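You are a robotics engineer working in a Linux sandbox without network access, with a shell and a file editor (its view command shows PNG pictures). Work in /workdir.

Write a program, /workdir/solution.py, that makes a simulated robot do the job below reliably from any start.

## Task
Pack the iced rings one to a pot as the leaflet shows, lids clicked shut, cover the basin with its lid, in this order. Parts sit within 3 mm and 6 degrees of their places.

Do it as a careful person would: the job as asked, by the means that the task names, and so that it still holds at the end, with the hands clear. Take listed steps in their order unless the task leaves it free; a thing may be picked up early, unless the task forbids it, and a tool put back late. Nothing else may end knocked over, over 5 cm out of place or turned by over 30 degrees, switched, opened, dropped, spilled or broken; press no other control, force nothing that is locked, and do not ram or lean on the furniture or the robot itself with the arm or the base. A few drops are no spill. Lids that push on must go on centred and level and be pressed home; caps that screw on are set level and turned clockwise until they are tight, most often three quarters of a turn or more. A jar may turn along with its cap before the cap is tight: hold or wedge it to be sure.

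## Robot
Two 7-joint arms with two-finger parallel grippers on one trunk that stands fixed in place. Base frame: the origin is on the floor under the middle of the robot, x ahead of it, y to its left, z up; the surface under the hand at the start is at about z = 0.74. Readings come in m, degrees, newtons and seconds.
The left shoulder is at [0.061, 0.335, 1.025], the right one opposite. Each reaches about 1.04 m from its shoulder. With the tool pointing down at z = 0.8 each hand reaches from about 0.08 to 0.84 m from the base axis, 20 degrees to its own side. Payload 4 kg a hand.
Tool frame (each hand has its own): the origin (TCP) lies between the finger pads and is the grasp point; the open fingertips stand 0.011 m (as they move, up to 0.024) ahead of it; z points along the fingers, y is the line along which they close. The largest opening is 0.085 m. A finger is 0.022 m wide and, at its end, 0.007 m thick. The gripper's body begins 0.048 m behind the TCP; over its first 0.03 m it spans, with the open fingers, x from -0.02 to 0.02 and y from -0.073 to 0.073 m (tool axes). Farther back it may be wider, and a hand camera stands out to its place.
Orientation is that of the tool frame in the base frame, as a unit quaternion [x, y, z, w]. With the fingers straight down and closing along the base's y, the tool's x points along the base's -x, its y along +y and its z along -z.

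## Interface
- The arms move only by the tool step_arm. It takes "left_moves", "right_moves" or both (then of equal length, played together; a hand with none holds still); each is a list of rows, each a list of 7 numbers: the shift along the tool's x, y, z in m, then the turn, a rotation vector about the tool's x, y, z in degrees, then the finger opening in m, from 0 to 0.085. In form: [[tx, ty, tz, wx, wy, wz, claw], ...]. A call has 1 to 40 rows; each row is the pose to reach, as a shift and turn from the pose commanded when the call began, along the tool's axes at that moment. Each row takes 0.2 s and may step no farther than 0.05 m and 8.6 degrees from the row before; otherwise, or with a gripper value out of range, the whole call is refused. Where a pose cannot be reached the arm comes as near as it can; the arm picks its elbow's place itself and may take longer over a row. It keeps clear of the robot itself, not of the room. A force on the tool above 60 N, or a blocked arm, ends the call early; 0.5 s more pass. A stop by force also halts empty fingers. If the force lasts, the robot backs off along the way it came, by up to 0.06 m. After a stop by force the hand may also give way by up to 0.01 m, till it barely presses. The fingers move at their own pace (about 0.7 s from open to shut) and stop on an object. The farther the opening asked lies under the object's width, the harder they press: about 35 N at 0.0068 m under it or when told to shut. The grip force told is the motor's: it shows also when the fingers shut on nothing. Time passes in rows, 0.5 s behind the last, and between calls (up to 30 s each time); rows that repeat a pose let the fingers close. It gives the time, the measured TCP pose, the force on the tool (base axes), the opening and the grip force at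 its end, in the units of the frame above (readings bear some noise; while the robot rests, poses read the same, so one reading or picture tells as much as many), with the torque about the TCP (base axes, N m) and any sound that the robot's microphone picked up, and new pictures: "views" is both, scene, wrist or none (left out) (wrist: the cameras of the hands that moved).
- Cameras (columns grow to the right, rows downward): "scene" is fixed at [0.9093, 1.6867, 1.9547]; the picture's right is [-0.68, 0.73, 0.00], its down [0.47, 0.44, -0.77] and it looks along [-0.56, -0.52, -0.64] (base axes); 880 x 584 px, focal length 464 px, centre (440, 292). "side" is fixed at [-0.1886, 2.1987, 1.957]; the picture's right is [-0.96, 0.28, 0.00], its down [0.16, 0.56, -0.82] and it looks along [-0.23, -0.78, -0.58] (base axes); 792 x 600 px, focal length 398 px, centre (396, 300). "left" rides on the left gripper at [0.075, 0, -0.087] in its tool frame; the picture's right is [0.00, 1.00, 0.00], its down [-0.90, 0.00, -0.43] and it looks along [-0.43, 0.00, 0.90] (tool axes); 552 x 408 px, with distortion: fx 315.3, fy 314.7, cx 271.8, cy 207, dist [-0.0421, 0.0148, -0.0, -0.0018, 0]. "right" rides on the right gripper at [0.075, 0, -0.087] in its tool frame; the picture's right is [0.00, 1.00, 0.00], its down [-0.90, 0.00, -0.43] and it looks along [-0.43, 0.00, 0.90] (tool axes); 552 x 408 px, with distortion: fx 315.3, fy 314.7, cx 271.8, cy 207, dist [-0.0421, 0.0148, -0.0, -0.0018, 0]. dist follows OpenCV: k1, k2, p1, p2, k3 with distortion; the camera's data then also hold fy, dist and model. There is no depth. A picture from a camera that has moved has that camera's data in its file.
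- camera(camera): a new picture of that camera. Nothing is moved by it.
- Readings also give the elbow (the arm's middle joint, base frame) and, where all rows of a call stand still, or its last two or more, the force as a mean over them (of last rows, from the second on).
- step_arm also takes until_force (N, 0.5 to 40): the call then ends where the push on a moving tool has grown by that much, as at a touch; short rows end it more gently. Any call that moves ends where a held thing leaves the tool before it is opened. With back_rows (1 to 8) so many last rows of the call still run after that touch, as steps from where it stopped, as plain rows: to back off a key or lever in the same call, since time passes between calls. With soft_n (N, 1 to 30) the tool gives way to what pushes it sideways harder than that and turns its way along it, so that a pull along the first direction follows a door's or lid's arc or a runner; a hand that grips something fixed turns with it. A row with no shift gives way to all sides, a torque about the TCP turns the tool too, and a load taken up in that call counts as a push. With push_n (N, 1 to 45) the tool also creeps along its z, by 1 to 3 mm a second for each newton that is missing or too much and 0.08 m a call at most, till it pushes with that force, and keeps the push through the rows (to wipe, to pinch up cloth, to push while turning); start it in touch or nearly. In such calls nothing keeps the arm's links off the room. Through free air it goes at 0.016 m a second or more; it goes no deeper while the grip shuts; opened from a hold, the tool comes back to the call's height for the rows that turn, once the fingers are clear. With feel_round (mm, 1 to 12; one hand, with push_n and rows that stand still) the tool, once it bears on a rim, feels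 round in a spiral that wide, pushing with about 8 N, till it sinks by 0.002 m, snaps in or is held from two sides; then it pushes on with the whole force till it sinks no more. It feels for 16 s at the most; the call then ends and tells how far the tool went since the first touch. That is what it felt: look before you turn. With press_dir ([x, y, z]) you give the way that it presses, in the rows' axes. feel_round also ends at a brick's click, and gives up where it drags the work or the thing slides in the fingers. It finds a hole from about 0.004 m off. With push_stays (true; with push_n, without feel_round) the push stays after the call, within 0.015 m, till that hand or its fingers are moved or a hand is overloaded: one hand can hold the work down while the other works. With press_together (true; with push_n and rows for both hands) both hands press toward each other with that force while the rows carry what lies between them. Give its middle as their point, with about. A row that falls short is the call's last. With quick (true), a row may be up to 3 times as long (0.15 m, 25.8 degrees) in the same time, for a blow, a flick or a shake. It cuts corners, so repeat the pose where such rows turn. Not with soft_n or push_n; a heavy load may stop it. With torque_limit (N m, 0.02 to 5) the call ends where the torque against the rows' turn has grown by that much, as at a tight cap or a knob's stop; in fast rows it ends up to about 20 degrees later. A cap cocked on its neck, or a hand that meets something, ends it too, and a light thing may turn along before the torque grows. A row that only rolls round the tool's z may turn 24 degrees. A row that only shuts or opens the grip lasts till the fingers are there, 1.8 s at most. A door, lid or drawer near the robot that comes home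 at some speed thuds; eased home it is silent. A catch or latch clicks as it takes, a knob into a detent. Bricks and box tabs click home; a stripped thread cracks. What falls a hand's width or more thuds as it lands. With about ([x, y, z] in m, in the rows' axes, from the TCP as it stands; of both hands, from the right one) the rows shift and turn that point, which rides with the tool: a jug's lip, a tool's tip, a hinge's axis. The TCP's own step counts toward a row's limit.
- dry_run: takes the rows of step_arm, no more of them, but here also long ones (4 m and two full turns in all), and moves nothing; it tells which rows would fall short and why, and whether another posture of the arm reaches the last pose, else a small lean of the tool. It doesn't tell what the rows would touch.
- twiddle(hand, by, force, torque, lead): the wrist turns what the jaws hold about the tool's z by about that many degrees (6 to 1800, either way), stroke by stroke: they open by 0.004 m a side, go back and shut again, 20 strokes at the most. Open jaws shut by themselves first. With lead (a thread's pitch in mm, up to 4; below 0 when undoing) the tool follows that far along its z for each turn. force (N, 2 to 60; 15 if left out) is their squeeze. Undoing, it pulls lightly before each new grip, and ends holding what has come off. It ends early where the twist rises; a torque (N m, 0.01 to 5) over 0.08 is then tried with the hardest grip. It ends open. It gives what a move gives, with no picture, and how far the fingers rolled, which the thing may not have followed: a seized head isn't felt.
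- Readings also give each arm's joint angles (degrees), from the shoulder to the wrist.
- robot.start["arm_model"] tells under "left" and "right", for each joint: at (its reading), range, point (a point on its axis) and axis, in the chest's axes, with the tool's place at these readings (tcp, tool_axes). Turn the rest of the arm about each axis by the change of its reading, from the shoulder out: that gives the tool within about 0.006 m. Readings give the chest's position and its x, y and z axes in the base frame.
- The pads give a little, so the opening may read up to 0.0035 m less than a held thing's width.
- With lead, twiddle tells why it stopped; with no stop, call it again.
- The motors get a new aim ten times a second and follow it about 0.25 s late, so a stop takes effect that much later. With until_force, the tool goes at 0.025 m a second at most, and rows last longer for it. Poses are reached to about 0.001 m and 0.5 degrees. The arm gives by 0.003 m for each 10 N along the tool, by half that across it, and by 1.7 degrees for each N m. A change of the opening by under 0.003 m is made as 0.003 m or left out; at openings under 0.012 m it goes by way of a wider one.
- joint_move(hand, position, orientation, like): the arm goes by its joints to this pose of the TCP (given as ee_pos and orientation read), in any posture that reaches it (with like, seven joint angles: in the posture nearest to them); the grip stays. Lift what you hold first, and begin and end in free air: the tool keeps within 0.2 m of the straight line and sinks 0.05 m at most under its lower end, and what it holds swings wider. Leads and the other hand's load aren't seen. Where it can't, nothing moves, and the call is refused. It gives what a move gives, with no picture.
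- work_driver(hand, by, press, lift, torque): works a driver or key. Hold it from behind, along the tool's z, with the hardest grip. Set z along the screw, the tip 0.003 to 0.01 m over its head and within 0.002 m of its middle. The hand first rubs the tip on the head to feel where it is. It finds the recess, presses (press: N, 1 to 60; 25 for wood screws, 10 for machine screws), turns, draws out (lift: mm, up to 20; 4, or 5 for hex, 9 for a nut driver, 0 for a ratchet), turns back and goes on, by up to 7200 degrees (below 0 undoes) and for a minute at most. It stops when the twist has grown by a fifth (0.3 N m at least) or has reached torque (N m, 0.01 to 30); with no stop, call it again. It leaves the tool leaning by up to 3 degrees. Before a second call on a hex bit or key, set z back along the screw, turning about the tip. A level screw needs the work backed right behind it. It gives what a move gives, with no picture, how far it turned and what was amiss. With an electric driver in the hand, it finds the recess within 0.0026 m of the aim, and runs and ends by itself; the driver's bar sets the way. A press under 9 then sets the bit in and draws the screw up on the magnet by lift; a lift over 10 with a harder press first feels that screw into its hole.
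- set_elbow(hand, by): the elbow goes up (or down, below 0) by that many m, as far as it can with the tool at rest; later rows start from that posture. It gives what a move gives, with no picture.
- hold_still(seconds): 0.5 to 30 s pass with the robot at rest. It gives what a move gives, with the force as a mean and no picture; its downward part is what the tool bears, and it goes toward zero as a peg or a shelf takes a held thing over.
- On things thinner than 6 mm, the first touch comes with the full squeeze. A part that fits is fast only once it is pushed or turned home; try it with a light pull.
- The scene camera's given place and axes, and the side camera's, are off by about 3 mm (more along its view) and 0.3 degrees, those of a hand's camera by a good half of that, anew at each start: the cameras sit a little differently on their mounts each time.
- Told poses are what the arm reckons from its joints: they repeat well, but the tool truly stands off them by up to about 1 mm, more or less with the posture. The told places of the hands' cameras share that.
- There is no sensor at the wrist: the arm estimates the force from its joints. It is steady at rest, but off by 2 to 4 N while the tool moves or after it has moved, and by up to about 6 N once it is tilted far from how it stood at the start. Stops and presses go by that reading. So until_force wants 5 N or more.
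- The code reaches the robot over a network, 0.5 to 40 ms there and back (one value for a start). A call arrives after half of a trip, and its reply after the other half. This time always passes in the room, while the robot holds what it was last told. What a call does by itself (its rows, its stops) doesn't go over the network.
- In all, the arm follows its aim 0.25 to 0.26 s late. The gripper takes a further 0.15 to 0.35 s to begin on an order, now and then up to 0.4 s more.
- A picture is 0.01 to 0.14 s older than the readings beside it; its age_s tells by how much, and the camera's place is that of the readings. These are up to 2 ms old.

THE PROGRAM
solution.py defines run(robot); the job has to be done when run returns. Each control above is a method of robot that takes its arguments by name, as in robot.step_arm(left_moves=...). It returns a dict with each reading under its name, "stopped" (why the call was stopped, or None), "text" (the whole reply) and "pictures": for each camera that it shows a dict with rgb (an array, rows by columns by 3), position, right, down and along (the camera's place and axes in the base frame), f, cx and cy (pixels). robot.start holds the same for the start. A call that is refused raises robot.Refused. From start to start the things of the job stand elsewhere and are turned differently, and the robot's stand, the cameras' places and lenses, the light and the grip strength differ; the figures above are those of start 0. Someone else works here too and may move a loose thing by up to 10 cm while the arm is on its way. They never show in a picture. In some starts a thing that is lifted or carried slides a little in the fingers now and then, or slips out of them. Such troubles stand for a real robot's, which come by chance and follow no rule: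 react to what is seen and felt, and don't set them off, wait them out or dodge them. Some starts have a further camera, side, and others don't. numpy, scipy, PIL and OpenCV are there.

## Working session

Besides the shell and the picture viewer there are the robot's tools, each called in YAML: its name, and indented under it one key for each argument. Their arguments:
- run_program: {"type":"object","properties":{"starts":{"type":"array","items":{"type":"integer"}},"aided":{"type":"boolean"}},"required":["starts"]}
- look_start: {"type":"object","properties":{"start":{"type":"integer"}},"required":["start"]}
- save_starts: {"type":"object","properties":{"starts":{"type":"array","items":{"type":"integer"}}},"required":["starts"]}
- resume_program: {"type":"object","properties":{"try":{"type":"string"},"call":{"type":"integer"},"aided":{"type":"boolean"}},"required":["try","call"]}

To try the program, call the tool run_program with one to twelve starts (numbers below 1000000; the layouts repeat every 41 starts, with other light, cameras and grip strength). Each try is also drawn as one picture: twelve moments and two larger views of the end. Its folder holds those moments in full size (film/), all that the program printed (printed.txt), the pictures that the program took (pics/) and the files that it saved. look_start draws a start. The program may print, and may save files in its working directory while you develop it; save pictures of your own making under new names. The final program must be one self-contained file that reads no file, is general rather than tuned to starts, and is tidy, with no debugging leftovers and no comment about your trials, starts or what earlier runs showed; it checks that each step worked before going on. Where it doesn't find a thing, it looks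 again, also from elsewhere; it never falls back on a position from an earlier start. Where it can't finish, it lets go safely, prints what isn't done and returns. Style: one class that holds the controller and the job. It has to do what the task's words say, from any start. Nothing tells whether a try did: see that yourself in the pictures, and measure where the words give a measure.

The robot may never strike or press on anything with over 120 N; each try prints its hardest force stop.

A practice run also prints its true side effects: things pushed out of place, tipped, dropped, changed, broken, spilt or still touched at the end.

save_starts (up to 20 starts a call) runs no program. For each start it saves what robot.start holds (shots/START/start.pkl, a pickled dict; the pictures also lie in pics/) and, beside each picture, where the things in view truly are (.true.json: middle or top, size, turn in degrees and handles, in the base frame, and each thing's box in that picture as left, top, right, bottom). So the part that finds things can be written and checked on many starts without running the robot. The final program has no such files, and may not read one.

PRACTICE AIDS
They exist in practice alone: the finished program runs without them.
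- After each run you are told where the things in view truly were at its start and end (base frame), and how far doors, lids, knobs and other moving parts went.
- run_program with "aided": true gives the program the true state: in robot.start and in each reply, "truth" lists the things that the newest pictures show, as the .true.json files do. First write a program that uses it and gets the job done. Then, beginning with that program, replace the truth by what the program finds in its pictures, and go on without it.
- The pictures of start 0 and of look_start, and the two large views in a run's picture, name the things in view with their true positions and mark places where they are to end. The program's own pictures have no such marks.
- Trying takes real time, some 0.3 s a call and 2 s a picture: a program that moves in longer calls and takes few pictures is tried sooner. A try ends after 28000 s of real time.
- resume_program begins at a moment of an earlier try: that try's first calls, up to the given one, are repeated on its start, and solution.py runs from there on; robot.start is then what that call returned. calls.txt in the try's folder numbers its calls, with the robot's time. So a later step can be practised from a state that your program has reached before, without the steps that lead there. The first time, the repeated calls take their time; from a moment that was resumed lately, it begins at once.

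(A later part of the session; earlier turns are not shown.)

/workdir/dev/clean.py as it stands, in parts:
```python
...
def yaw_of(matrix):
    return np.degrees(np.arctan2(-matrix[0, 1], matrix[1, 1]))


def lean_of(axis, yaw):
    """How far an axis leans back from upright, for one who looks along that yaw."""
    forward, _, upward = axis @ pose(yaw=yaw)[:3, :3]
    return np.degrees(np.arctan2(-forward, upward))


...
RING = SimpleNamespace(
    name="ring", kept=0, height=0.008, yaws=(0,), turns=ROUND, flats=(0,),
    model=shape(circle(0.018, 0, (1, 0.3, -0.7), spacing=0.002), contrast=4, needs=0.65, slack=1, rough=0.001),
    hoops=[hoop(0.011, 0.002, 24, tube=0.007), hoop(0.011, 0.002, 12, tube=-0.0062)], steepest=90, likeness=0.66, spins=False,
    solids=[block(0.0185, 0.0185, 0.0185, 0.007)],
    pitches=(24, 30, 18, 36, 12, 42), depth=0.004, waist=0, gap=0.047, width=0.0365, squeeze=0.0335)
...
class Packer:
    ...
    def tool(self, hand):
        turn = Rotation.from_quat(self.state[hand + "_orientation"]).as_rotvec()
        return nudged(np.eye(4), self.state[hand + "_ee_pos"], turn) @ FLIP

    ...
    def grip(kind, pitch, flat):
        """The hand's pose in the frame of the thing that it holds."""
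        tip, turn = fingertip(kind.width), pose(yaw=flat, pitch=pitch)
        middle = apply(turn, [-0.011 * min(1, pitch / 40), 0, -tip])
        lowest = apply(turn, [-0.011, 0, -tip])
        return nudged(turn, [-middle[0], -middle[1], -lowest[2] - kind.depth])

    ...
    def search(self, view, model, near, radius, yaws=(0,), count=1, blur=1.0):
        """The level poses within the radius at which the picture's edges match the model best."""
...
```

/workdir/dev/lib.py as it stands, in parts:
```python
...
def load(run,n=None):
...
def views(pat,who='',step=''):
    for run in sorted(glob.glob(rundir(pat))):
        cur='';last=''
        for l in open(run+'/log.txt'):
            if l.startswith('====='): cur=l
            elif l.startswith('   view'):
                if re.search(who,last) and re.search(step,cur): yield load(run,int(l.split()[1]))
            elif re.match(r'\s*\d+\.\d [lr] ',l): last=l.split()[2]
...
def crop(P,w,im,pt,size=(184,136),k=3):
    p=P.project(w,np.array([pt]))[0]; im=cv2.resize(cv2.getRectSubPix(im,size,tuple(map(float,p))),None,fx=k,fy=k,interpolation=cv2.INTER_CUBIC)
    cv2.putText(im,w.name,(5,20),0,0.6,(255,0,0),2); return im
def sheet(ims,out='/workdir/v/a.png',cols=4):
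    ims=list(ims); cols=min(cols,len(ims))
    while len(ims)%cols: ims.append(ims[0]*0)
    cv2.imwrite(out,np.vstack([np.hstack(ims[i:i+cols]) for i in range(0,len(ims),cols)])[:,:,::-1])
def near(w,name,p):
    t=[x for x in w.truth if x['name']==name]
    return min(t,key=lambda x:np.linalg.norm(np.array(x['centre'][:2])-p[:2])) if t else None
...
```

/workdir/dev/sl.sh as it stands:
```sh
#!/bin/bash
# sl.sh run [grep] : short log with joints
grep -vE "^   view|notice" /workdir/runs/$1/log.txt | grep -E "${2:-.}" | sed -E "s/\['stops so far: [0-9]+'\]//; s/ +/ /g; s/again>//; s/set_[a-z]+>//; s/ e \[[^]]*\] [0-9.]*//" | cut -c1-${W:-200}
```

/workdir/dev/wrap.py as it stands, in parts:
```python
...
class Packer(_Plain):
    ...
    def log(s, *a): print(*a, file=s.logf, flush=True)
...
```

run_program:
  starts: [42,43,44,45,46,47]
  aided: true

```text
start 42: the program ran to its end; ended at 2666 s after 775 calls; force stops 0; side effects: none; picture: runs/035_start42/film.png
truly, at the start (base frame, m): filling board middle [0.723, 0.061, 0.748], turned -91.0 degrees; biscuit pot middle [0.474, -0.174, 0.756], turned 33.0 degrees; iced ring middle [0.61, 0.422, 0.75], turned -20.0 degrees; biscuit pot middle [0.478, -0.269, 0.756], turned -88.0 degrees; iced ring middle [0.518, 0.346, 0.75], turned 30.0 degrees; biscuit pot middle [0.456, -0.354, 0.756], turned -166.0 degrees; iced ring middle [0.592, 0.374, 0.75], turned 80.0 degrees; biscuit pot middle [0.554, -0.18, 0.756], turned -88.0 degrees; iced ring middle [0.572, 0.492, 0.75], turned 130.0 degrees; biscuit pot middle [0.557, -0.266, 0.756], turned -88.0 degrees; iced ring middle [0.574, 0.325, 0.75], turned 180.0 degrees; biscuit pot middle [0.56, -0.352, 0.756], turned -88.0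 degrees; iced ring middle [0.554, 0.443, 0.75], turned -130.0 degrees; flavour sign middle [0.778, -0.259, 0.774], turned -88.0 degrees; pot lid middle [0.633, -0.178, 0.752], turned -88.0 degrees; pot lid middle [0.636, -0.264, 0.752], turned -88.0 degrees
truly, at the end (base frame, m): filling board middle [0.724, 0.061, 0.748], turned -91.0 degrees; biscuit pot middle [0.676, 0.142, 0.759], turned 69.0 degrees; iced ring middle [0.675, 0.062, 0.758], turned -25.0 degrees; biscuit pot middle [0.674, 0.062, 0.759], turned -65.0 degrees; iced ring middle [0.753, 0.059, 0.758], turned 53.0 degrees; biscuit pot middle [0.672, -0.018, 0.759], turned -138.0 degrees; iced ring middle [0.673, 0.143, 0.758], turned 62.0 degrees; biscuit pot middle [0.752, -0.021, 0.759], turned -79.0 degrees; iced ring middle [0.752, -0.021, 0.758], turned -80.0 degrees; biscuit pot middle [0.754, 0.06, 0.759], turned -70.0 degrees; iced ring middle [0.756, 0.14, 0.758], turned -157.0 degrees; biscuit pot middle [0.755, 0.14, 0.759], turned -50.0 degrees; iced ring middle [0.671, -0.019, 0.758], turned -137.0 degrees; flavour sign middle [0.802, 0.059, 0.777], turned -92.0 degrees; pot lid middle [0.672, -0.018, 0.775], turned -122.0 degrees; pot lid middle [0.756, 0.14, 0.775], turned -60.0 degrees
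set pot 4: the load has left the fingers
set pot 5: the load has left the fingers
fill pot 4: the load has left the fingers
fill pot 5: the load has left the fingers
fill pot 1: the load has left the fingers
fill pot 3: the load has left the fingers
fill pot 3: the left hand fell short
shut pot 2: the load has left the fingers
shut pot 3: the load has left the fingers
shut pot 5: the load has left the fingers
The job is done.

start 43: the program ran to its end; ended at 3466 s after 876 calls; force stops 0; side effects: none; picture: runs/035_start43/film.png
truly, at the start (base frame, m): filling board middle [0.671, -0.013, 0.748], turned -87.0 degrees; biscuit pot middle [0.442, -0.249, 0.756], turned -95.0 degrees; iced ring middle [0.507, 0.377, 0.75], turned 0.0 degrees; biscuit pot middle [0.435, -0.334, 0.756], turned -95.0 degrees; iced ring middle [0.447, 0.273, 0.75], turned 50.0 degrees; biscuit pot middle [0.425, -0.439, 0.756], turned -57.0 degrees; iced ring middle [0.507, 0.325, 0.75], turned 100.0 degrees; biscuit pot middle [0.521, -0.255, 0.756], turned -95.0 degrees; iced ring middle [0.448, 0.429, 0.75], turned 150.0 degrees; biscuit pot middle [0.514, -0.341, 0.756], turned -95.0 degrees; iced ring middle [0.507, 0.273, 0.75], turned -160.0 degrees; biscuit pot middle [0.507, -0.427, 0.756], turned -95.0 degrees; iced ring middle [0.447, 0.377, 0.75], turned -110.0 degrees; flavour sign middle [0.734, -0.359, 0.774], turned -95.0 degrees; pot lid middle [0.6, -0.262, 0.752], turned -95.0 degrees; pot lid middle [0.593, -0.347, 0.752], turned -95.0 degrees
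truly, at the end (base frame, m): filling board middle [0.671, -0.013, 0.748], turned -86.0 degrees; biscuit pot middle [0.616, 0.065, 0.759], turned -134.0 degrees; iced ring middle [0.621, -0.015, 0.758], turned -39.0 degrees; biscuit pot middle [0.621, -0.015, 0.759], turned 23.0 degrees; iced ring middle [0.446, 0.273, 0.75], turned 50.0 degrees; biscuit pot middle [0.626, -0.095, 0.759], turned -10.0 degrees; iced ring middle [0.616, 0.064, 0.758], turned 77.0 degrees; biscuit pot middle [0.696, 0.07, 0.759], turned -80.0 degrees; iced ring middle [0.448, 0.429, 0.75], turned 150.0 degrees; biscuit pot middle [0.705, -0.091, 0.759], turned -54.0 degrees; iced ring middle [0.507, 0.273, 0.75], turned -160.0 degrees; biscuit pot middle [0.701, -0.01, 0.759], turned -89.0 degrees; iced ring middle [0.481, 0.268, 0.757], turned 100.0 degrees; flavour sign middle [0.734, -0.359, 0.774], turned -95.0 degrees; pot lid middle [0.6, -0.262, 0.752], turned -95.0 degrees; pot lid middle [0.593, -0.348, 0.752], turned -95.0 degrees
set pot 1: the load has left the fingers
set pot 2: the load has left the fingers
set pot 3: the load has left the fingers
set pot 3: the pot is not where it was
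set pot 4: the load has left the fingers
set pot 5: the load has left the fingers
set pot 6: the load has left the fingers
fill pot 5: the load has left the fingers
fill pot 6: the load has left the fingers
fill pot 6: row 5 steps farther than a row can; nothing moved
fill pot 6: row 5 steps farther than a row can; nothing moved
fill pot 6: row 5 steps farther than a row can; nothing moved
fill pot 6: row 5 steps farther than a row can; nothing moved
fill pot 6: row 5 steps farther than a row can; nothing moved
fill pot 6: row 5 steps farther than a row can; nothing moved
fill pot 6: row 5 steps farther than a row can; nothing moved
fill pot 6: row 5 steps farther than a row can; nothing moved
Not done: fill pot 6, fill pot 1, fill pot 2, fill pot 3, shut pot 1, shut pot 2, shut pot 3, shut pot 4, shut pot 5, shut pot 6, set the sign up, cover the basin.

start 44: the program ran to its end; ended at 2629 s after 902 calls; force stops 0; side effects: none; picture: runs/035_start44/film.png
truly, at the start (base frame, m): filling board middle [0.679, 0.06, 0.748], turned -91.0 degrees; biscuit pot middle [0.408, -0.174, 0.756], turned 167.0 degrees; iced ring middle [0.55, 0.422, 0.75], turned -1.0 degrees; biscuit pot middle [0.429, -0.271, 0.756], turned -8.0 degrees; iced ring middle [0.488, 0.32, 0.75], turned 49.0 degrees; biscuit pot middle [0.414, -0.343, 0.756], turned -95.0 degrees; iced ring middle [0.549, 0.37, 0.75], turned 99.0 degrees; biscuit pot middle [0.508, -0.179, 0.756], turned -95.0 degrees; iced ring middle [0.491, 0.476, 0.75], turned 149.0 degrees; biscuit pot middle [0.5, -0.264, 0.756], turned -95.0 degrees; iced ring middle [0.548, 0.318, 0.75], turned -161.0 degrees; biscuit pot middle [0.497, -0.333, 0.756], turned 87.0 degrees; iced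 ring middle [0.49, 0.424, 0.75], turned -111.0 degrees; flavour sign middle [0.72, -0.284, 0.774], turned -95.0 degrees; pot lid middle [0.587, -0.186, 0.752], turned -95.0 degrees; pot lid middle [0.579, -0.271, 0.752], turned -95.0 degrees
truly, at the end (base frame, m): filling board middle [0.679, 0.06, 0.748], turned -91.0 degrees; biscuit pot middle [0.63, 0.14, 0.759], turned -138.0 degrees; iced ring middle [0.629, 0.06, 0.758], turned -65.0 degrees; biscuit pot middle [0.63, 0.061, 0.759], turned -14.0 degrees; iced ring middle [0.709, 0.059, 0.758], turned 53.0 degrees; biscuit pot middle [0.628, -0.02, 0.759], turned -71.0 degrees; iced ring middle [0.632, 0.142, 0.758], turned 81.0 degrees; biscuit pot middle [0.711, 0.14, 0.759], turned -74.0 degrees; iced ring middle [0.706, -0.021, 0.758], turned 43.0 degrees; biscuit pot middle [0.707, -0.021, 0.759], turned -70.0 degrees; iced ring middle [0.71, 0.139, 0.758], turned -122.0 degrees; biscuit pot middle [0.709, 0.059, 0.759], turned 76.0 degrees; iced ring middle [0.628, -0.021, 0.758], turned -140.0 degrees; flavour sign middle [0.72, -0.287, 0.774], turned -95.0 degrees; pot lid middle [0.707, -0.021, 0.774], turned -144.0 degrees; pot lid middle [0.711, 0.14, 0.774], turned -66.0 degrees
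set pot 2: the load has left the fingers
set pot 2: the pot is not where it was
set pot 3: the load has left the fingers
set pot 3: the pot is not where it was
set pot 4: the load has left the fingers
set pot 5: the load has left the fingers
set pot 6: the load has left the fingers
fill pot 1: the load has left the fingers
fill pot 3: the load has left the fingers
shut pot 2: the load has left the fingers
shut pot 3: the load has left the fingers
shut pot 4: the load has left the fingers
shut pot 6: the load has left the fingers
shut pot 6: the lid is not properly in the fingers
shut pot 6: the lid is not properly in the fingers
shut pot 6: the lid does not click shut
shut pot 6: the lid does not click shut
shut pot 6: the lid does not click shut
shut pot 6: the lid does not click shut
shut pot 6: the lid does not click shut
shut pot 6: the lid does not click shut
Not done: shut pot 6, set the sign up, cover the basin.

start 45: the program ran to its end; ended at 2730 s after 807 calls; force stops 0; side effects: none; picture: runs/035_start45/film.png
truly, at the start (base frame, m): filling board middle [0.673, -0.073, 0.748], turned -88.0 degrees; biscuit pot middle [0.433, -0.304, 0.756], turned -94.0 degrees; iced ring middle [0.526, 0.32, 0.75], turned 65.0 degrees; biscuit pot middle [0.411, -0.404, 0.756], turned -95.0 degrees; iced ring middle [0.595, 0.222, 0.75], turned 115.0 degrees; biscuit pot middle [0.41, -0.501, 0.756], turned -148.0 degrees; iced ring middle [0.573, 0.298, 0.75], turned 165.0 degrees; biscuit pot middle [0.512, -0.31, 0.756], turned -94.0 degrees; iced ring middle [0.454, 0.287, 0.75], turned -145.0 degrees; biscuit pot middle [0.506, -0.396, 0.756], turned -94.0 degrees; iced ring middle [0.62, 0.277, 0.75], turned -95.0 degrees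; biscuit pot middle [0.5, -0.481, 0.756], turned -94.0 degrees; iced ring middle [0.501, 0.266, 0.75], turned -45.0 degrees; flavour sign middle [0.727, -0.411, 0.774], turned -94.0 degrees; pot lid middle [0.591, -0.315, 0.752], turned -94.0 degrees; pot lid middle [0.585, -0.401, 0.752], turned -94.0 degrees
truly, at the end (base frame, m): filling board middle [0.673, -0.073, 0.748], turned -88.0 degrees; biscuit pot middle [0.623, -0.075, 0.759], turned -167.0 degrees; iced ring middle [0.7, 0.008, 0.758], turned -142.0 degrees; biscuit pot middle [0.626, -0.156, 0.759], turned -42.0 degrees; iced ring middle [0.702, -0.072, 0.758], turned 178.0 degrees; biscuit pot middle [0.62, 0.005, 0.759], turned -69.0 degrees; iced ring middle [0.617, 0.004, 0.758], turned 108.0 degrees; biscuit pot middle [0.702, -0.071, 0.759], turned -95.0 degrees; biscuit pot middle [0.706, -0.151, 0.759], turned -79.0 degrees; iced ring middle [0.622, -0.074, 0.758], turned -134.0 degrees; biscuit pot middle [0.7, 0.008, 0.759], turned 60.0 degrees; iced ring middle [0.625, -0.155, 0.758], turned -14.0 degrees; flavour sign middle [0.751, -0.069, 0.777], turned -88.0 degrees; pot lid middle [0.62, 0.005, 0.774], turned -78.0 degrees; pot lid middle [0.699, 0.009, 0.775], turned -51.0 degrees; pot lid middle [0.706, -0.151, 0.774], turned -51.0 degrees
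set pot 1: the load has left the fingers
set pot 2: the load has left the fingers
set pot 3: the load has left the fingers
set pot 5: the load has left the fingers
fill pot 5: the load has left the fingers
fill pot 1: something is in the way at the ring
fill pot 1: something is in the way at the ring
fill pot 1: the ring is not properly in the fingers
fill pot 1: the load has left the fingers
fill pot 2: the load has left the fingers
shut pot 2: the load has left the fingers
shut pot 4: the load has left the fingers
shut pot 6: the load has left the fingers
The job is done.

start 46: the program ran to its end; ended at 2443 s after 815 calls; force stops 0; side effects: none; picture: runs/035_start46/film.png
truly, at the start (base frame, m): filling board middle [0.773, 0.066, 0.748], turned -89.0 degrees; biscuit pot middle [0.536, -0.143, 0.756], turned -94.0 degrees; iced ring middle [0.607, 0.443, 0.75], turned 144.0 degrees; biscuit pot middle [0.53, -0.229, 0.756], turned -94.0 degrees; iced ring middle [0.717, 0.491, 0.75], turned -166.0 degrees; biscuit pot middle [0.523, -0.315, 0.756], turned -94.0 degrees; iced ring middle [0.638, 0.485, 0.75], turned -116.0 degrees; biscuit pot middle [0.615, -0.149, 0.756], turned -94.0 degrees; iced ring middle [0.625, 0.366, 0.75], turned -66.0 degrees; biscuit pot middle [0.609, -0.235, 0.756], turned -94.0 degrees; iced ring middle [0.668, 0.527, 0.75], turned -16.0 degrees; biscuit pot middle [0.602, -0.321, 0.756], turned -94.0 degrees; iced ring middle [0.655, 0.408, 0.75], turned 34.0 degrees; flavour sign middle [0.829, -0.252, 0.774], turned -94.0 degrees; pot lid middle [0.694, -0.155, 0.752], turned -94.0 degrees; pot lid middle [0.687, -0.241, 0.752], turned -94.0 degrees
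truly, at the end (base frame, m): filling board middle [0.773, 0.066, 0.748], turned -89.0 degrees; biscuit pot middle [0.723, 0.065, 0.759], turned -87.0 degrees; iced ring middle [0.723, 0.064, 0.758], turned 67.0 degrees; biscuit pot middle [0.805, -0.012, 0.759], turned -72.0 degrees; iced ring middle [0.8, 0.069, 0.758], turned 148.0 degrees; biscuit pot middle [0.725, -0.014, 0.759], turned -97.0 degrees; iced ring middle [0.722, 0.146, 0.758], turned -104.0 degrees; biscuit pot middle [0.802, 0.067, 0.759], turned -63.0 degrees; iced ring middle [0.804, -0.012, 0.758], turned -14.0 degrees; biscuit pot middle [0.802, 0.147, 0.759], turned -70.0 degrees; iced ring middle [0.802, 0.146, 0.758], turned 154.0 degrees; biscuit pot middle [0.722, 0.146, 0.759], turned -65.0 degrees; iced ring middle [0.724, -0.014, 0.758], turned 5.0 degrees; flavour sign middle [0.851, 0.068, 0.777], turned -89.0 degrees; pot lid middle [0.805, -0.012, 0.774], turned -85.0 degrees; pot lid middle [0.802, 0.147, 0.774], turned -94.0 degrees
set pot 1: the load has left the fingers
set pot 2: the load has left the fingers
set pot 3: the load has left the fingers
set pot 5: the load has left the fingers
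set pot 6: the load has left the fingers
fill pot 5: the load has left the fingers
fill pot 1: the load has left the fingers
shut pot 1: the load has left the fingers
shut pot 2: the load has left the fingers
shut pot 5: the load has left the fingers
shut pot 6: the load has left the fingers
The job is done.

start 47: the program ran to its end; ended at 2157 s after 708 calls; force stops 0; side effects: none; picture: runs/035_start47/film.png
truly, at the start (base frame, m): filling board middle [0.674, -0.017, 0.748], turned -87.0 degrees; biscuit pot middle [0.437, -0.265, 0.756], turned -88.0 degrees; iced ring middle [0.537, 0.4, 0.75], turned 30.0 degrees; biscuit pot middle [0.414, -0.337, 0.756], turned 14.0 degrees; iced ring middle [0.536, 0.28, 0.75], turned 80.0 degrees; biscuit pot middle [0.442, -0.437, 0.756], turned -88.0 degrees; iced ring middle [0.563, 0.355, 0.75], turned 130.0 degrees; biscuit pot middle [0.516, -0.263, 0.756], turned -88.0 degrees; iced ring middle [0.459, 0.416, 0.75], turned 180.0 degrees; biscuit pot middle [0.519, -0.349, 0.756], turned -88.0 degrees; iced ring middle [0.588, 0.31, 0.75], turned -130.0 degrees; biscuit pot middle [0.521, -0.435, 0.756], turned -88.0 degrees; iced ring middle [0.485, 0.371, 0.75], turned -80.0 degrees; flavour sign middle [0.74, -0.343, 0.774], turned -88.0 degrees; pot lid middle [0.595, -0.261, 0.752], turned -88.0 degrees; pot lid middle [0.598, -0.347, 0.752], turned -88.0 degrees
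truly, at the end (base frame, m): filling board middle [0.674, -0.017, 0.748], turned -87.0 degrees; biscuit pot middle [0.624, -0.02, 0.759], turned -117.0 degrees; iced ring middle [0.624, -0.019, 0.758], turned -119.0 degrees; biscuit pot middle [0.628, -0.1, 0.759], turned 98.0 degrees; iced ring middle [0.704, -0.016, 0.758], turned -169.0 degrees; biscuit pot middle [0.619, 0.06, 0.759], turned -41.0 degrees; iced ring middle [0.62, 0.059, 0.758], turned 64.0 degrees; biscuit pot middle [0.703, -0.017, 0.759], turned -74.0 degrees; iced ring middle [0.709, -0.095, 0.758], turned 107.0 degrees; biscuit pot middle [0.708, -0.096, 0.759], turned -55.0 degrees; iced ring middle [0.699, 0.065, 0.758], turned -141.0 degrees; biscuit pot middle [0.699, 0.064, 0.759], turned -35.0 degrees; iced ring middle [0.628, -0.102, 0.758], turned -142.0 degrees; flavour sign middle [0.751, -0.013, 0.777], turned -87.0 degrees; pot lid middle [0.708, -0.097, 0.775], turned -106.0 degrees; pot lid middle [0.699, 0.064, 0.775], turned -65.0 degrees
set pot 1: the load has left the fingers
fill pot 4: the load has left the fingers
fill pot 5: the load has left the fingers
fill pot 1: the load has left the fingers
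fill pot 2: the load has left the fingers
fill pot 2: the ring is not properly in the fingers
fill pot 3: the load has left the fingers
shut pot 1: the load has left the fingers
shut pot 3: the load has left the fingers
shut pot 4: the load has left the fingers
The job is done.
```

```bash
cd /workdir; W=210 dev/sl.sh 035_start43 | awk '/===== fill pot 6/{f=1} f' | awk '/DROP/{f=1} f{print; n++} n>40{exit}' | sed -E 's/bring>round_up>//' 
```

```text
DROP ring [0.488 0.235 0.826]
1225.8 l bring>carry>line_up>travel>drop n2 p [0.5182 0.1242 0.8466] y-22 pi12 F [1.5, 0.8, 0.4] w 0.0476 0.1 q [ 22 32 -4 105 5 30 -7] ey 0.25 
!!!! RuntimeError('the load has left the fingers')
1227.5 l recover n4 p [0.5177 0.1232 0.8464] y-22 pi12 F [1.9, 0.9, 0.2] w 0.0576 0.0 q [ 22 32 -4 105 5 30 -7] ey 0.25 
1229.5 l recover>travel n7 p [0.518 0.1233 0.8761] y-22 pi12 F [0.0, -0.8, 1.3] w 0.0576 0.1 q [ 22 29 -4 103 5 35 -7] ey 0.26 
1233.6 l park>travel n18 p [0.4612 0.3991 1.0905] y-0 pi10 F [0.8, -0.6, 0.6] w 0.0576 0.0 q [-6 6 6 93 -3 71 13] ey 0.34 
 unfold left [-6 6 6 93 -3 71 13] [-13 6 -2 93 -2 71 12] 1.1 None
 unfold right [ 18 7 0 92 3 72 -18] [ 81 29 99 93 -32 82 19] 5.1 None
1243.5 r bring>inspect>overlook>travel n16 p [ 0.5712 -0.1187 0.8485] y23 pi33 F [-2.8, -1.0, -0.2] w 0.0852 0.1 q [ 54 39 46 119 -100 27 93] ey -0.12 
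 fit BOARD still_there ok sup 0.94 sh 0.53 [ 0.6711 -0.0127 0.757 ] y3.7 d [0.2 1.3 0. ] err [0.1 0.3] top 0.757 tilt 0
 fit POT see_pot ok sup 0.60 sh 1.00 [ 0.6259 -0.0952 0.772 ] y3.7 d [-0. -0. 0.] err [-0.1 -0.2] top 0.772 tilt 0
 fit RING_IN_POT seated ok sup 0.79 sh 1.00 [ 0.6231 -0.0979 0.7585] y3.7 d [-2.9 -2.7 0. ] 
1247.2 r gather>find_find>overlook>travel>engage>park>travel n14 p [0.5797 0.0002 1.0503] y25 pi10 F [-1.0, -2.0, -1.3] w 0.0848 0.2 q [ 60 46 68 57 -45 89 17] ey -0.07 
 unfold right [ 60 46 68 57 -45 89 17] [ 18 7 0 91 3 72 -18] 3.7 None
 unfold left [-13 6 -2 93 -2 71 12] [-13 6 -2 93 -2 71 12] 0.7 None
1253.7 l gather>find_find>overlook>travel n8 p [0.4017 0.3508 1.1073] y0 pi26 F [1.8, 0.4, 0.8] w 0.0852 0.1 q [-12 -14 -4 112 -6 56 10] ey 0.31 
 fit BASIN spot ok sup 1.00 sh 1.00 [0.477 0.3502 0.7965] y89.4 d [-0.1 -0. 0.1] 
1257.8 l gather>overlook>travel n13 p [0.4403 0.3518 0.8984] y0 pi26 F [0.0, 1.5, -0.4] w 0.0852 0.1 q [-10 10 -6 136 -7 8 11] ey 0.35 
1260.2 l gather>overlook>travel n8 p [0.4391 0.3588 0.8985] y0 pi26 F [0.9, 0.0, 0.9] w 0.0852 0.2 q [-14 10 -8 136 -8 8 14] ey 0.35 
1262.3 l gather>overlook>travel n7 p [0.4919 0.3499 0.8987] y0 pi26 F [0.2, -0.1, 1.4] w 0.0852 0.0 q [ -6 16 -2 128 -5 11 8] ey 0.35 
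1265.1 l gather>overlook>travel n10 p [0.4219 0.4701 0.899 ] y0 pi25 F [0.9, -0.1, 1.2] w 0.0852 0.1 q [-60 15 -33 132 -17 13 45] ey 0.42 
1269.0 l gather>overlook>travel n14 p [0.422 0.23 0.8991] y-0 pi25 F [1.3, 1.5, 0.6] w 0.0852 0.1 q [ 50 11 32 137 16 11 -36] ey 0.27 
1272.9 l park>travel n15 p [0.4598 0.4001 1.0897] y0 pi10 F [0.1, 0.4, 0.5] w 0.0852 0.0 q [19 6 35 94 -6 71 16] ey 0.32 
 unfold right [ 18 7 0 91 3 72 -18] [ 18 7 0 91 3 72 -18] 0.7 None
 unfold left [19 6 35 94 -6 71 16] [-10 6 1 93 -2 71 12] 2.4 None
1279.9 l trace>sight>overlook>travel n17 p [0.4706 0.1457 0.9132] y-25 pi25 F [1.2, 1.0, 1.0] w 0.0852 0.1 q [ 14 16 -12 123 10 16 -8] ey 0.31 
1283.0 l trace>sight>overlook>travel n11 p [0.4593 0.1115 0.8484] y-0 pi45 F [1.2, -0.2, 0.7] w 0.0852 0.2 q [ 86 42 51 138 -8 -19 -44] ey 0.04 
1286.9 l trace>sight>overlook>travel n15 p [0.4982 0.1445 0.8477] y-45 pi12 F [1.2, 0.7, 0.2] w 0.0852 0.1 q [ -3 35 -33 108 26 32 0] ey 0.35 
 SCAN 156 ring 0.44 [0.486 0.124 0.744] tilt 87 off 33 err [-130. 60. -14.] true tilt 0 t 11
1297.8 l trace>sight>overlook>travel n9 p [0.4383 0.1478 0.8927] y-27 pi25 F [0.1, 0.0, 0.8] w 0.0852 0.0 q [ 8 16 -20 129 26 11 -24] ey 0.32 
1301.1 l trace>sight>overlook>travel n11 p [0.4407 0.0919 0.848 ] y-1 pi45 F [0.8, 1.7, 2.1] w 0.0852 0.1 q [ 94 44 55 138 -2 -16 -54] ey 0.03 
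1305.2 l trace>sight>overlook>travel n15 p [0.4654 0.1458 0.8483] y-46 pi12 F [1.2, -0.1, 1.2] w 0.0852 0.0 q [ -7 33 -38 114 31 31 -4] ey 0.36 
 SCAN 159 ring 0.39 [0.544 0.086 0.755] tilt 77 off 69 err [-72. 22. -3.] true tilt 0 t 7
1314.5 l trace>sight>overlook>travel n10 p [0.5593 0.1428 0.9133] y-21 pi25 F [1.1, 0.2, 0.5] w 0.0852 0.0 q [ 2 27 -26 108 29 25 -25] ey 0.33 
1317.8 l trace>sight>overlook>travel n11 p [0.5414 0.1189 0.8481] y4 pi45 F [1.7, 1.1, 1.4] w 0.0852 0.0 q [ 78 48 56 127 22 -14 -73] ey 0.02 
1322.1 l trace>sight>overlook>travel n15 p [0.5868 0.1429 0.8481] y-41 pi12 F [0.4, 1.2, 0.5] w 0.0852 0.0 q [-10 48 -47 91 42 47 -10] ey 0.39 
 SCAN 162 ring 0.50 [0.609 0.103 0.757] tilt 89 off 21 err [-7. 39. -1.] true tilt 0 t 11
1333.7 l trace>sight>overlook>travel n9 p [0.5605 0.1246 0.9052] y-23 pi25 F [1.1, 0.7, -0.1] w 0.0852 0.1 q [ -4 32 -38 107 44 28 -38] ey 0.35 
1337.3 l trace>sight>overlook>travel n11 p [0.5413 0.1004 0.8485] y2 pi45 F [1.3, 1.2, 1.9] w 0.0852 0.1 q [ 82 51 60 126 37 -16 -89] ey 0.0 
1341.9 l trace>sight>overlook>travel n15 p [0.5874 0.1231 0.8475] y-43 pi12 F [0.4, -0.8, 0.7] w 0.0852 0.0 q [-10 51 -52 89 47 50 -12] ey 0.4 
 SCAN 165 ring 0.46 [0.617 0.062 0.762] tilt 47 off 42 err [ 1. -2. 4.] true tilt 0 t 9
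```

```bash
cd /workdir && W=230 dev/sl.sh 035_start43 | awk '/===== fill pot 6/{f=1} f' | grep -E "SCAN|!!!!|plan|retrieve|Trace|File|fell" | head -50 | sed -E 's/bring>round_up>//'; W=230 dev/sl.sh 035_start43 | awk '/===== fill pot 6/{f=1} f' | grep -B6 -A14 -m1 "steps farther" | cut -c1-200
```

```text
 plan left ring [0.448 0.377] yaw -0 pitch 12 clear 3.5 tilt 0 spin -0 z 0.751 t 0.1
!!!! RuntimeError('the load has left the fingers')
 SCAN 156 ring 0.44 [0.486 0.124 0.744] tilt 87 off 33 err [-130. 60. -14.] true tilt 0 t 11
 SCAN 159 ring 0.39 [0.544 0.086 0.755] tilt 77 off 69 err [-72. 22. -3.] true tilt 0 t 7
 SCAN 162 ring 0.50 [0.609 0.103 0.757] tilt 89 off 21 err [-7. 39. -1.] true tilt 0 t 11
 SCAN 165 ring 0.46 [0.617 0.062 0.762] tilt 47 off 42 err [ 1. -2. 4.] true tilt 0 t 9
 SCAN 168 ring 0.34 [0.497 0.129 0.744] tilt 74 off 99 err [-119. 65. -14.] true tilt 0 t 9
 SCAN 171 ring 0.50 [0.481 0.268 0.758] tilt 32 off 67 err [-0. 0. 1.] true tilt 142 t 13
 SCAN 174 ring 0.47 [0.481 0.268 0.756] tilt 33 off 1 err [ 0. -0. -1.] true tilt 142 t 17
 SCAN 177 ring 0.33 [0.465 0.126 0.741] tilt 80 off 35 err [ -16. -142. -16.] true tilt 142 t 10
 SCAN 180 ring 0.37 [0.485 0.044 0.773] tilt 87 off 11 err [-131. -20. 15.] true tilt 0 t 11
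 SCAN 183 ring 0.45 [0.58 0.058 0.748] tilt 85 off 20 err [-36. -6. -10.] true tilt 0 t 15
 SCAN 186 ring 0.46 [0.482 0.268 0.761] tilt 40 off 83 err [ 1. -0. 4.] true tilt 142 t 12
 SCAN 189 ring 0.28 [0.505 0.272 0.752] tilt 39 off 100 err [-2. -1. 2.] true tilt 0 t 8
 SCAN 192 ring 0.35 [0.502 0.508 0.778] tilt 63 off 82 err [54. 79. 28.] true tilt 0 t 11
 SCAN 195 ring 0.35 [0.451 0.509 0.779] tilt 57 off 83 err [ 3. 80. 29.] true tilt 0 t 9
!!!! Refused('row 5 steps farther than a row can; nothing moved')
Traceback (most recent call last):
 File "solution.py", line 1407, in wrapped
 File "solution.py", line 1091, in set_ring
 File "solution.py", line 1054, in bring
 File "solution.py", line 991, in round_up
 File "solution.py", line 851, in trace
 File "solution.py", line 840, in sight
 File "solution.py", line 385, in overlook
 File "solution.py", line 345, in travel
 File "solution.py", line 296, in move
 File "solution.py", line 1476, in play
 File "solution.py", line 1415, in play
 File "solution.py", line 310, in play
!!!! Refused('row 5 steps farther than a row can; nothing moved')
Traceback (most recent call last):
 File "solution.py", line 1407, in wrapped
 File "solution.py", line 1091, in set_ring
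 File "solution.py", line 1054, in bring
 File "solution.py", line 991, in round_up
1510.4 l bring>round_up>trace>sight>overlook>travel n10 p [0.4167 0.4238 0.9133] y14 pi25 F [1.0, -0.5, 0.6] w 0.0852 0.0 q [ 14 6 32 137 158 -13 -157] ey 0.32 
1513.2 l bring>round_up>trace>sight>overlook>travel n11 p [0.4771 0.3268 0.8479] y39 pi45 F [0.3, 1.3, 1.8] w 0.0852 0.1 q [ 47 35 23 138 106 30 -172] ey 0.16 
1516.7 l bring>round_up>trace>sight>overlook>travel n15 p [0.4024 0.4311 0.8481] y-6 pi12 F [-0.4, 0.9, 0.3] w 0.0852 0.1 q [ -13 19 11 130 155 -22 -129] ey 0.37 
 SCAN 195 ring 0.35 [0.451 0.509 0.779] tilt 57 off 83 err [ 3. 80. 29.] true tilt 0 t 9
1527.7 l bring>round_up>trace>sight>overlook>travel n9 p [0.4275 0.3521 0.9132] y3 pi25 F [0.5, 0.5, 0.4] w 0.0852 0.2 q [ 19 6 26 137 162 -14 -160] ey 0.32 
1527.7 l bring>round_up>trace>sight>overlook>travel n11 p [0.4275 0.3521 0.9132] y3 pi25 F [0.5, 0.5, 0.4] w 0.0852 0.2 q [ 19 6 26 137 162 -14 -160] ey 0.32 
!!!! Refused('row 5 steps farther than a row can; nothing moved')
Traceback (most recent call last):
 File "solution.py", line 1407, in wrapped
 try: step()
 ~~~~^^
 File "solution.py", line 1091, in set_ring
 place = self.bring(RING, well, carry, icing)
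 File "solution.py", line 1054, in bring
 self.round_up(kind, icing)
 ~~~~~~~~~~~~~^^^^^^^^^^^^^
 File "solution.py", line 991, in round_up
 stray = self.trace(kind, hand, home.place @ pose((kind.kept, 0, 0)))
 File "solution.py", line 851, in trace
 place, likeness = self.sight(hand, kind, point)
 ~~~~~~~~~~^^^^^^^^^^^^^^^^^^^
```

```bash
cd /workdir && grep -h "^DROP" runs/02[2-4]*/log.txt runs/035*/log.txt | awk '{print $2}' | sort | uniq -c; for r in runs/02[0-5]_* runs/035*; do awk -v r=$(basename $r) '/^=====/{s=$2$3$4} /(true tilt|top [0-9.]+ tilt) (1[0-9][0-9]|9[0-9])/{ if($1=="SCAN"){k=$3; match($0,/err \[[^]]*\]/); e=substr($0,RSTART+5,RLENGTH-6); split(e,a," "); if(a[1]^2+a[2]^2>100) next} else k=$2; k=tolower(substr(k,1,3)); match($0,/(true tilt|top [0-9.]+ tilt) [0-9]+/); t=substr($0,RSTART,RLENGTH); sub(/.* /,"",t); if(!(s k in seen)){seen[s k]=1; print r,s,k,t}}' $r/log.txt; done
```

```text
      8 basin
     77 lid
     73 pot
    102 ring
      9 sign
022_start13 fillpot3 rin 144
022_start13 fillpot5 rin 144
022_start13 fillpot6 rin 180
022_start18 fillpot6 rin 133
022_start19 fillpot3 rin 101
022_start22 fillpot4 rin 180
023_start25 fillpot5 rin 180
023_start25 fillpot6 rin 180
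023_start25 fillpot1 rin 180
023_start26 fillpot4 rin 145
023_start26 fillpot6 rin 145
023_start26 fillpot1 rin 145
023_start26 fillpot2 rin 145
023_start26 fillpot3 rin 145
024_start30 fillpot6 rin 140
024_start31 fillpot5 rin 180
024_start33 fillpot1 rin 180
024_start34 shutpot3 lid 154
024_start34 shutpot4 lid 180
024_start35 fillpot5 rin 105
024_start35 fillpot1 rin 180
035_start43 fillpot6 rin 142
035_start44 fillpot1 rin 180
035_start45 fillpot5 rin 154
035_start45 fillpot6 rin 154
035_start45 fillpot1 rin 154
035_start46 fillpot1 rin 180
035_start47 fillpot4 rin 145
035_start47 fillpot5 rin 180
```

```bash
cd /workdir && cat > dev/t_up.py <<'E'
exec(open('/workdir/dev/lib.py').read())
ims=[]
for n in (174,175,176):
    P,w=load('035_start43',n); ims.append(crop(P,w,w.rgb,np.array([.481,.268,.757]),size=(180,140),k=3))
sheet(ims,cols=3)
E
python3 dev/t_up.py
```

```text
(no output)
```

View /workdir/v/a.png

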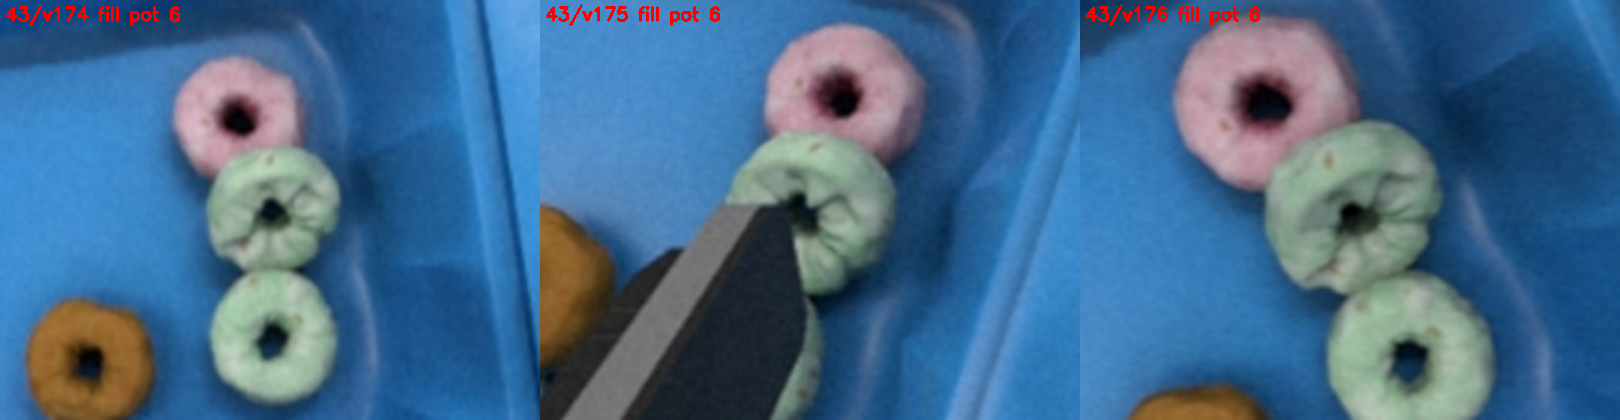

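```bash
cd /workdir && cat > dev/t_up.py <<'E'
exec(open('/workdir/dev/lib.py').read())
up=[];dn=[]
for pat in ('022_start13','022_start22','023_start25','024_start31','024_start33','024_start35','035_start44','035_start46','035_start47'):
  for P,w in views(pat,'take>lower','fill'):
    p=(w.tool@inv(P.grip(RING,lean_of(w.tool[:3,2],yaw_of(w.tool)),0)))[:3,3]-[0,0,.023]
    t=near(w,'iced ring',p)
    if t is None or norm(np.array(t['centre'][:2])-p[:2])>.006: continue
    w.name=w.name[:7]+f" {t['tilt']}"
    (dn if t['tilt']>90 else up).append(crop(P,w,w.rgb,np.array(t['centre'])+[0,0,.003],size=(100,100),k=2))
print(len(up),len(dn)); sheet(dn[:8]+[up[0]*0]*(8-len(dn[:8]))+up[::2][:24],cols=8)
E
python3 dev/t_up.py
```

```text
68 14
```

View /workdir/v/a.png

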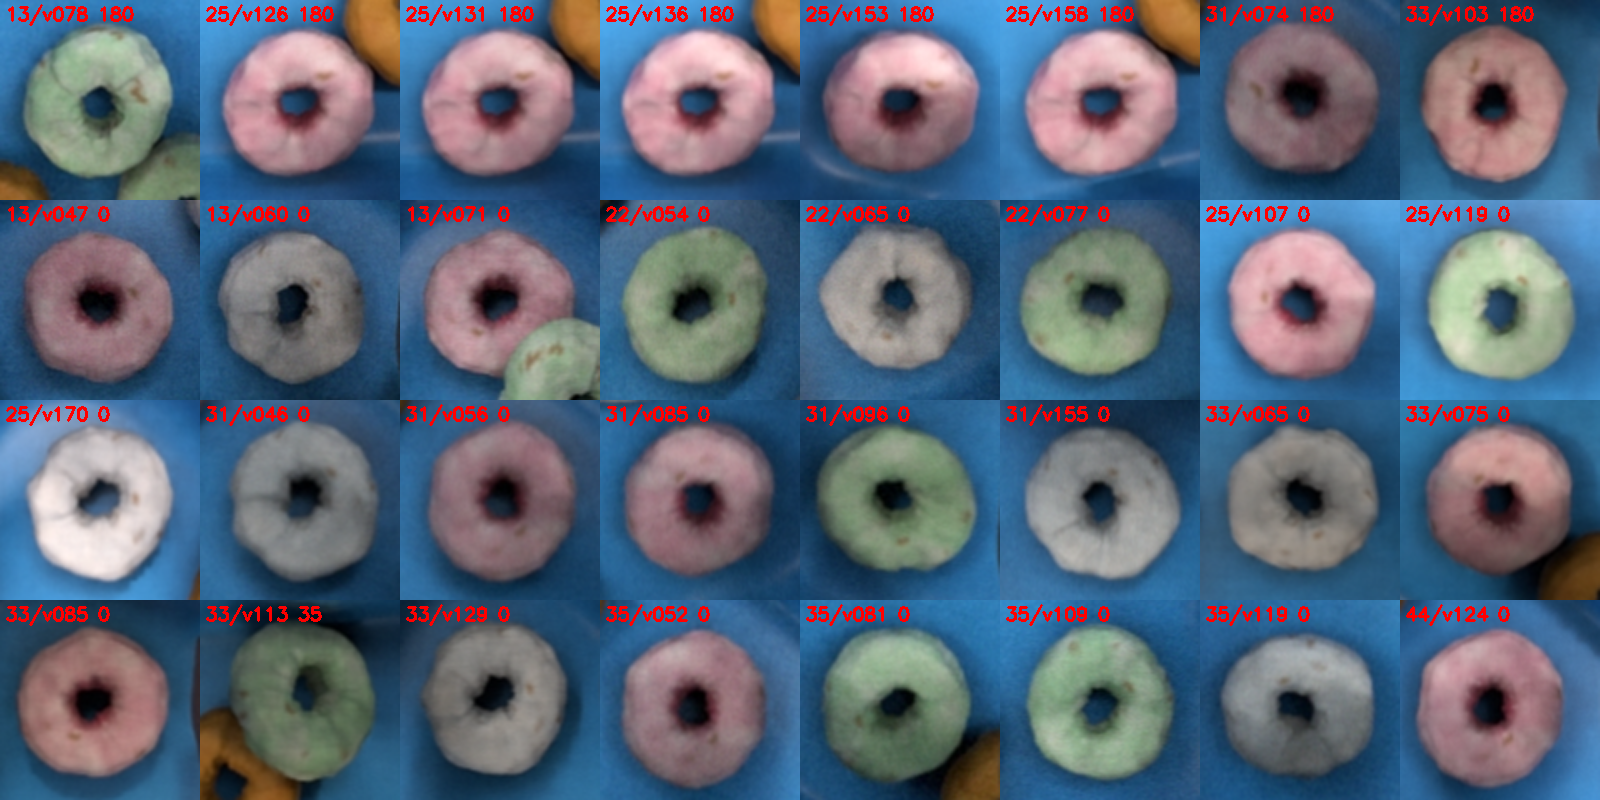

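```bash
cd /workdir && cat > dev/t_sc.py <<'E'
import re,glob,numpy as np,sys
for kind in ('ring','pot','lid'):
    T=[];F=[]
    for f in glob.glob('/workdir/runs/02[3-5]*/log.txt')+glob.glob('/workdir/runs/03[5-9]*/log.txt'):
        for l in open(f):
            m=re.search(r'SCAN (\d+) '+kind+r' ([\d.]+) \[(.*?)\] tilt (\d+) off (\d+) err \[(.*?)\]',l)
            if m:
                e=np.linalg.norm(np.array(m[6].split(),float)[:2]); (T if e<6 else F).append((float(m[2]),int(m[4]),int(m[5]),f.split('/')[3][-7:]+':'+m[1]))
    print(kind,'true',len(T),' '.join(f'{a:.2f}/{b}/{c}' for a,b,c,d in sorted(T)[:26]))
    print('   steep true',' '.join(f'{a:.2f}/{b}' for a,b,c,d in sorted(T) if b>55))
    print('   false',len(F),' '.join(f'{a:.2f}/{b}' for a,b,c,d in sorted(F)[::-1][:36]))
E
python3 dev/t_sc.py
```

```text
ring true 130 0.26/45/100 0.26/46/100 0.27/36/100 0.27/41/100 0.28/27/100 0.28/39/100 0.28/40/100 0.30/44/100 0.30/45/11 0.31/27/87 0.36/47/55 0.36/51/17 0.37/34/47 0.37/39/56 0.38/48/45 0.40/49/57 0.41/15/62 0.41/25/89 0.41/39/32 0.41/58/98 0.42/38/1 0.43/35/68 0.43/36/1 0.43/49/88 0.44/26/92 0.44/35/83
   steep true 0.41/58 0.46/72 0.47/59 0.55/60 0.67/61 0.67/78 0.69/64 0.76/63
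   false 96 0.52/89 0.52/89 0.51/89 0.51/89 0.50/89 0.50/89 0.50/89 0.50/85 0.50/84 0.47/85 0.46/84 0.45/88 0.45/85 0.45/85 0.45/85 0.45/84 0.45/84 0.45/84 0.44/88 0.44/88 0.44/87 0.44/87 0.43/89 0.43/88 0.43/84 0.43/72 0.43/69 0.42/87 0.41/79 0.41/78 0.41/78 0.40/85 0.40/72 0.40/71 0.40/64 0.40/64
pot true 55 0.19/13/89 0.20/41/108 0.26/7/143 0.33/20/110 0.45/3/89 0.46/2/76 0.50/2/80 0.50/28/93 0.51/3/86 0.53/20/69 0.54/3/78 0.54/17/30 0.55/3/95 0.56/28/90 0.57/34/90 0.58/18/4 0.60/2/1 0.60/30/65 0.60/41/29 0.61/1/0 0.61/3/1 0.62/2/1 0.62/14/5 0.64/27/6 0.65/3/1 0.65/26/27
   steep true 
   false 7 0.20/79 0.20/14 0.17/57 0.10/8 0.06/74 0.06/68 0.06/65
lid true 34 0.19/14/93 0.20/13/119 0.20/38/91 0.22/16/131 0.33/12/4 0.33/14/63 0.35/9/10 0.35/36/65 0.37/12/55 0.37/19/2 0.37/19/5 0.39/11/27 0.39/14/59 0.39/17/53 0.40/13/2 0.40/14/24 0.41/4/6 0.41/6/3 0.41/16/3 0.41/21/62 0.43/6/3 0.44/6/4 0.44/24/8 0.45/7/4 0.45/7/6 0.45/9/5
   steep true 
   false 37 0.50/7 0.50/6 0.49/30 0.49/29 0.49/14 0.48/23 0.48/11 0.47/30 0.47/25 0.47/9 0.46/34 0.46/12 0.44/21 0.43/12 0.41/19 0.41/15 0.41/11 0.41/10 0.40/18 0.40/10 0.39/8 0.38/25 0.37/22 0.37/14 0.37/7 0.35/31 0.34/35 0.33/14 0.30/20 0.30/18 0.27/19 0.26/29 0.24/23 0.19/33 0.18/44 0.18/37
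```

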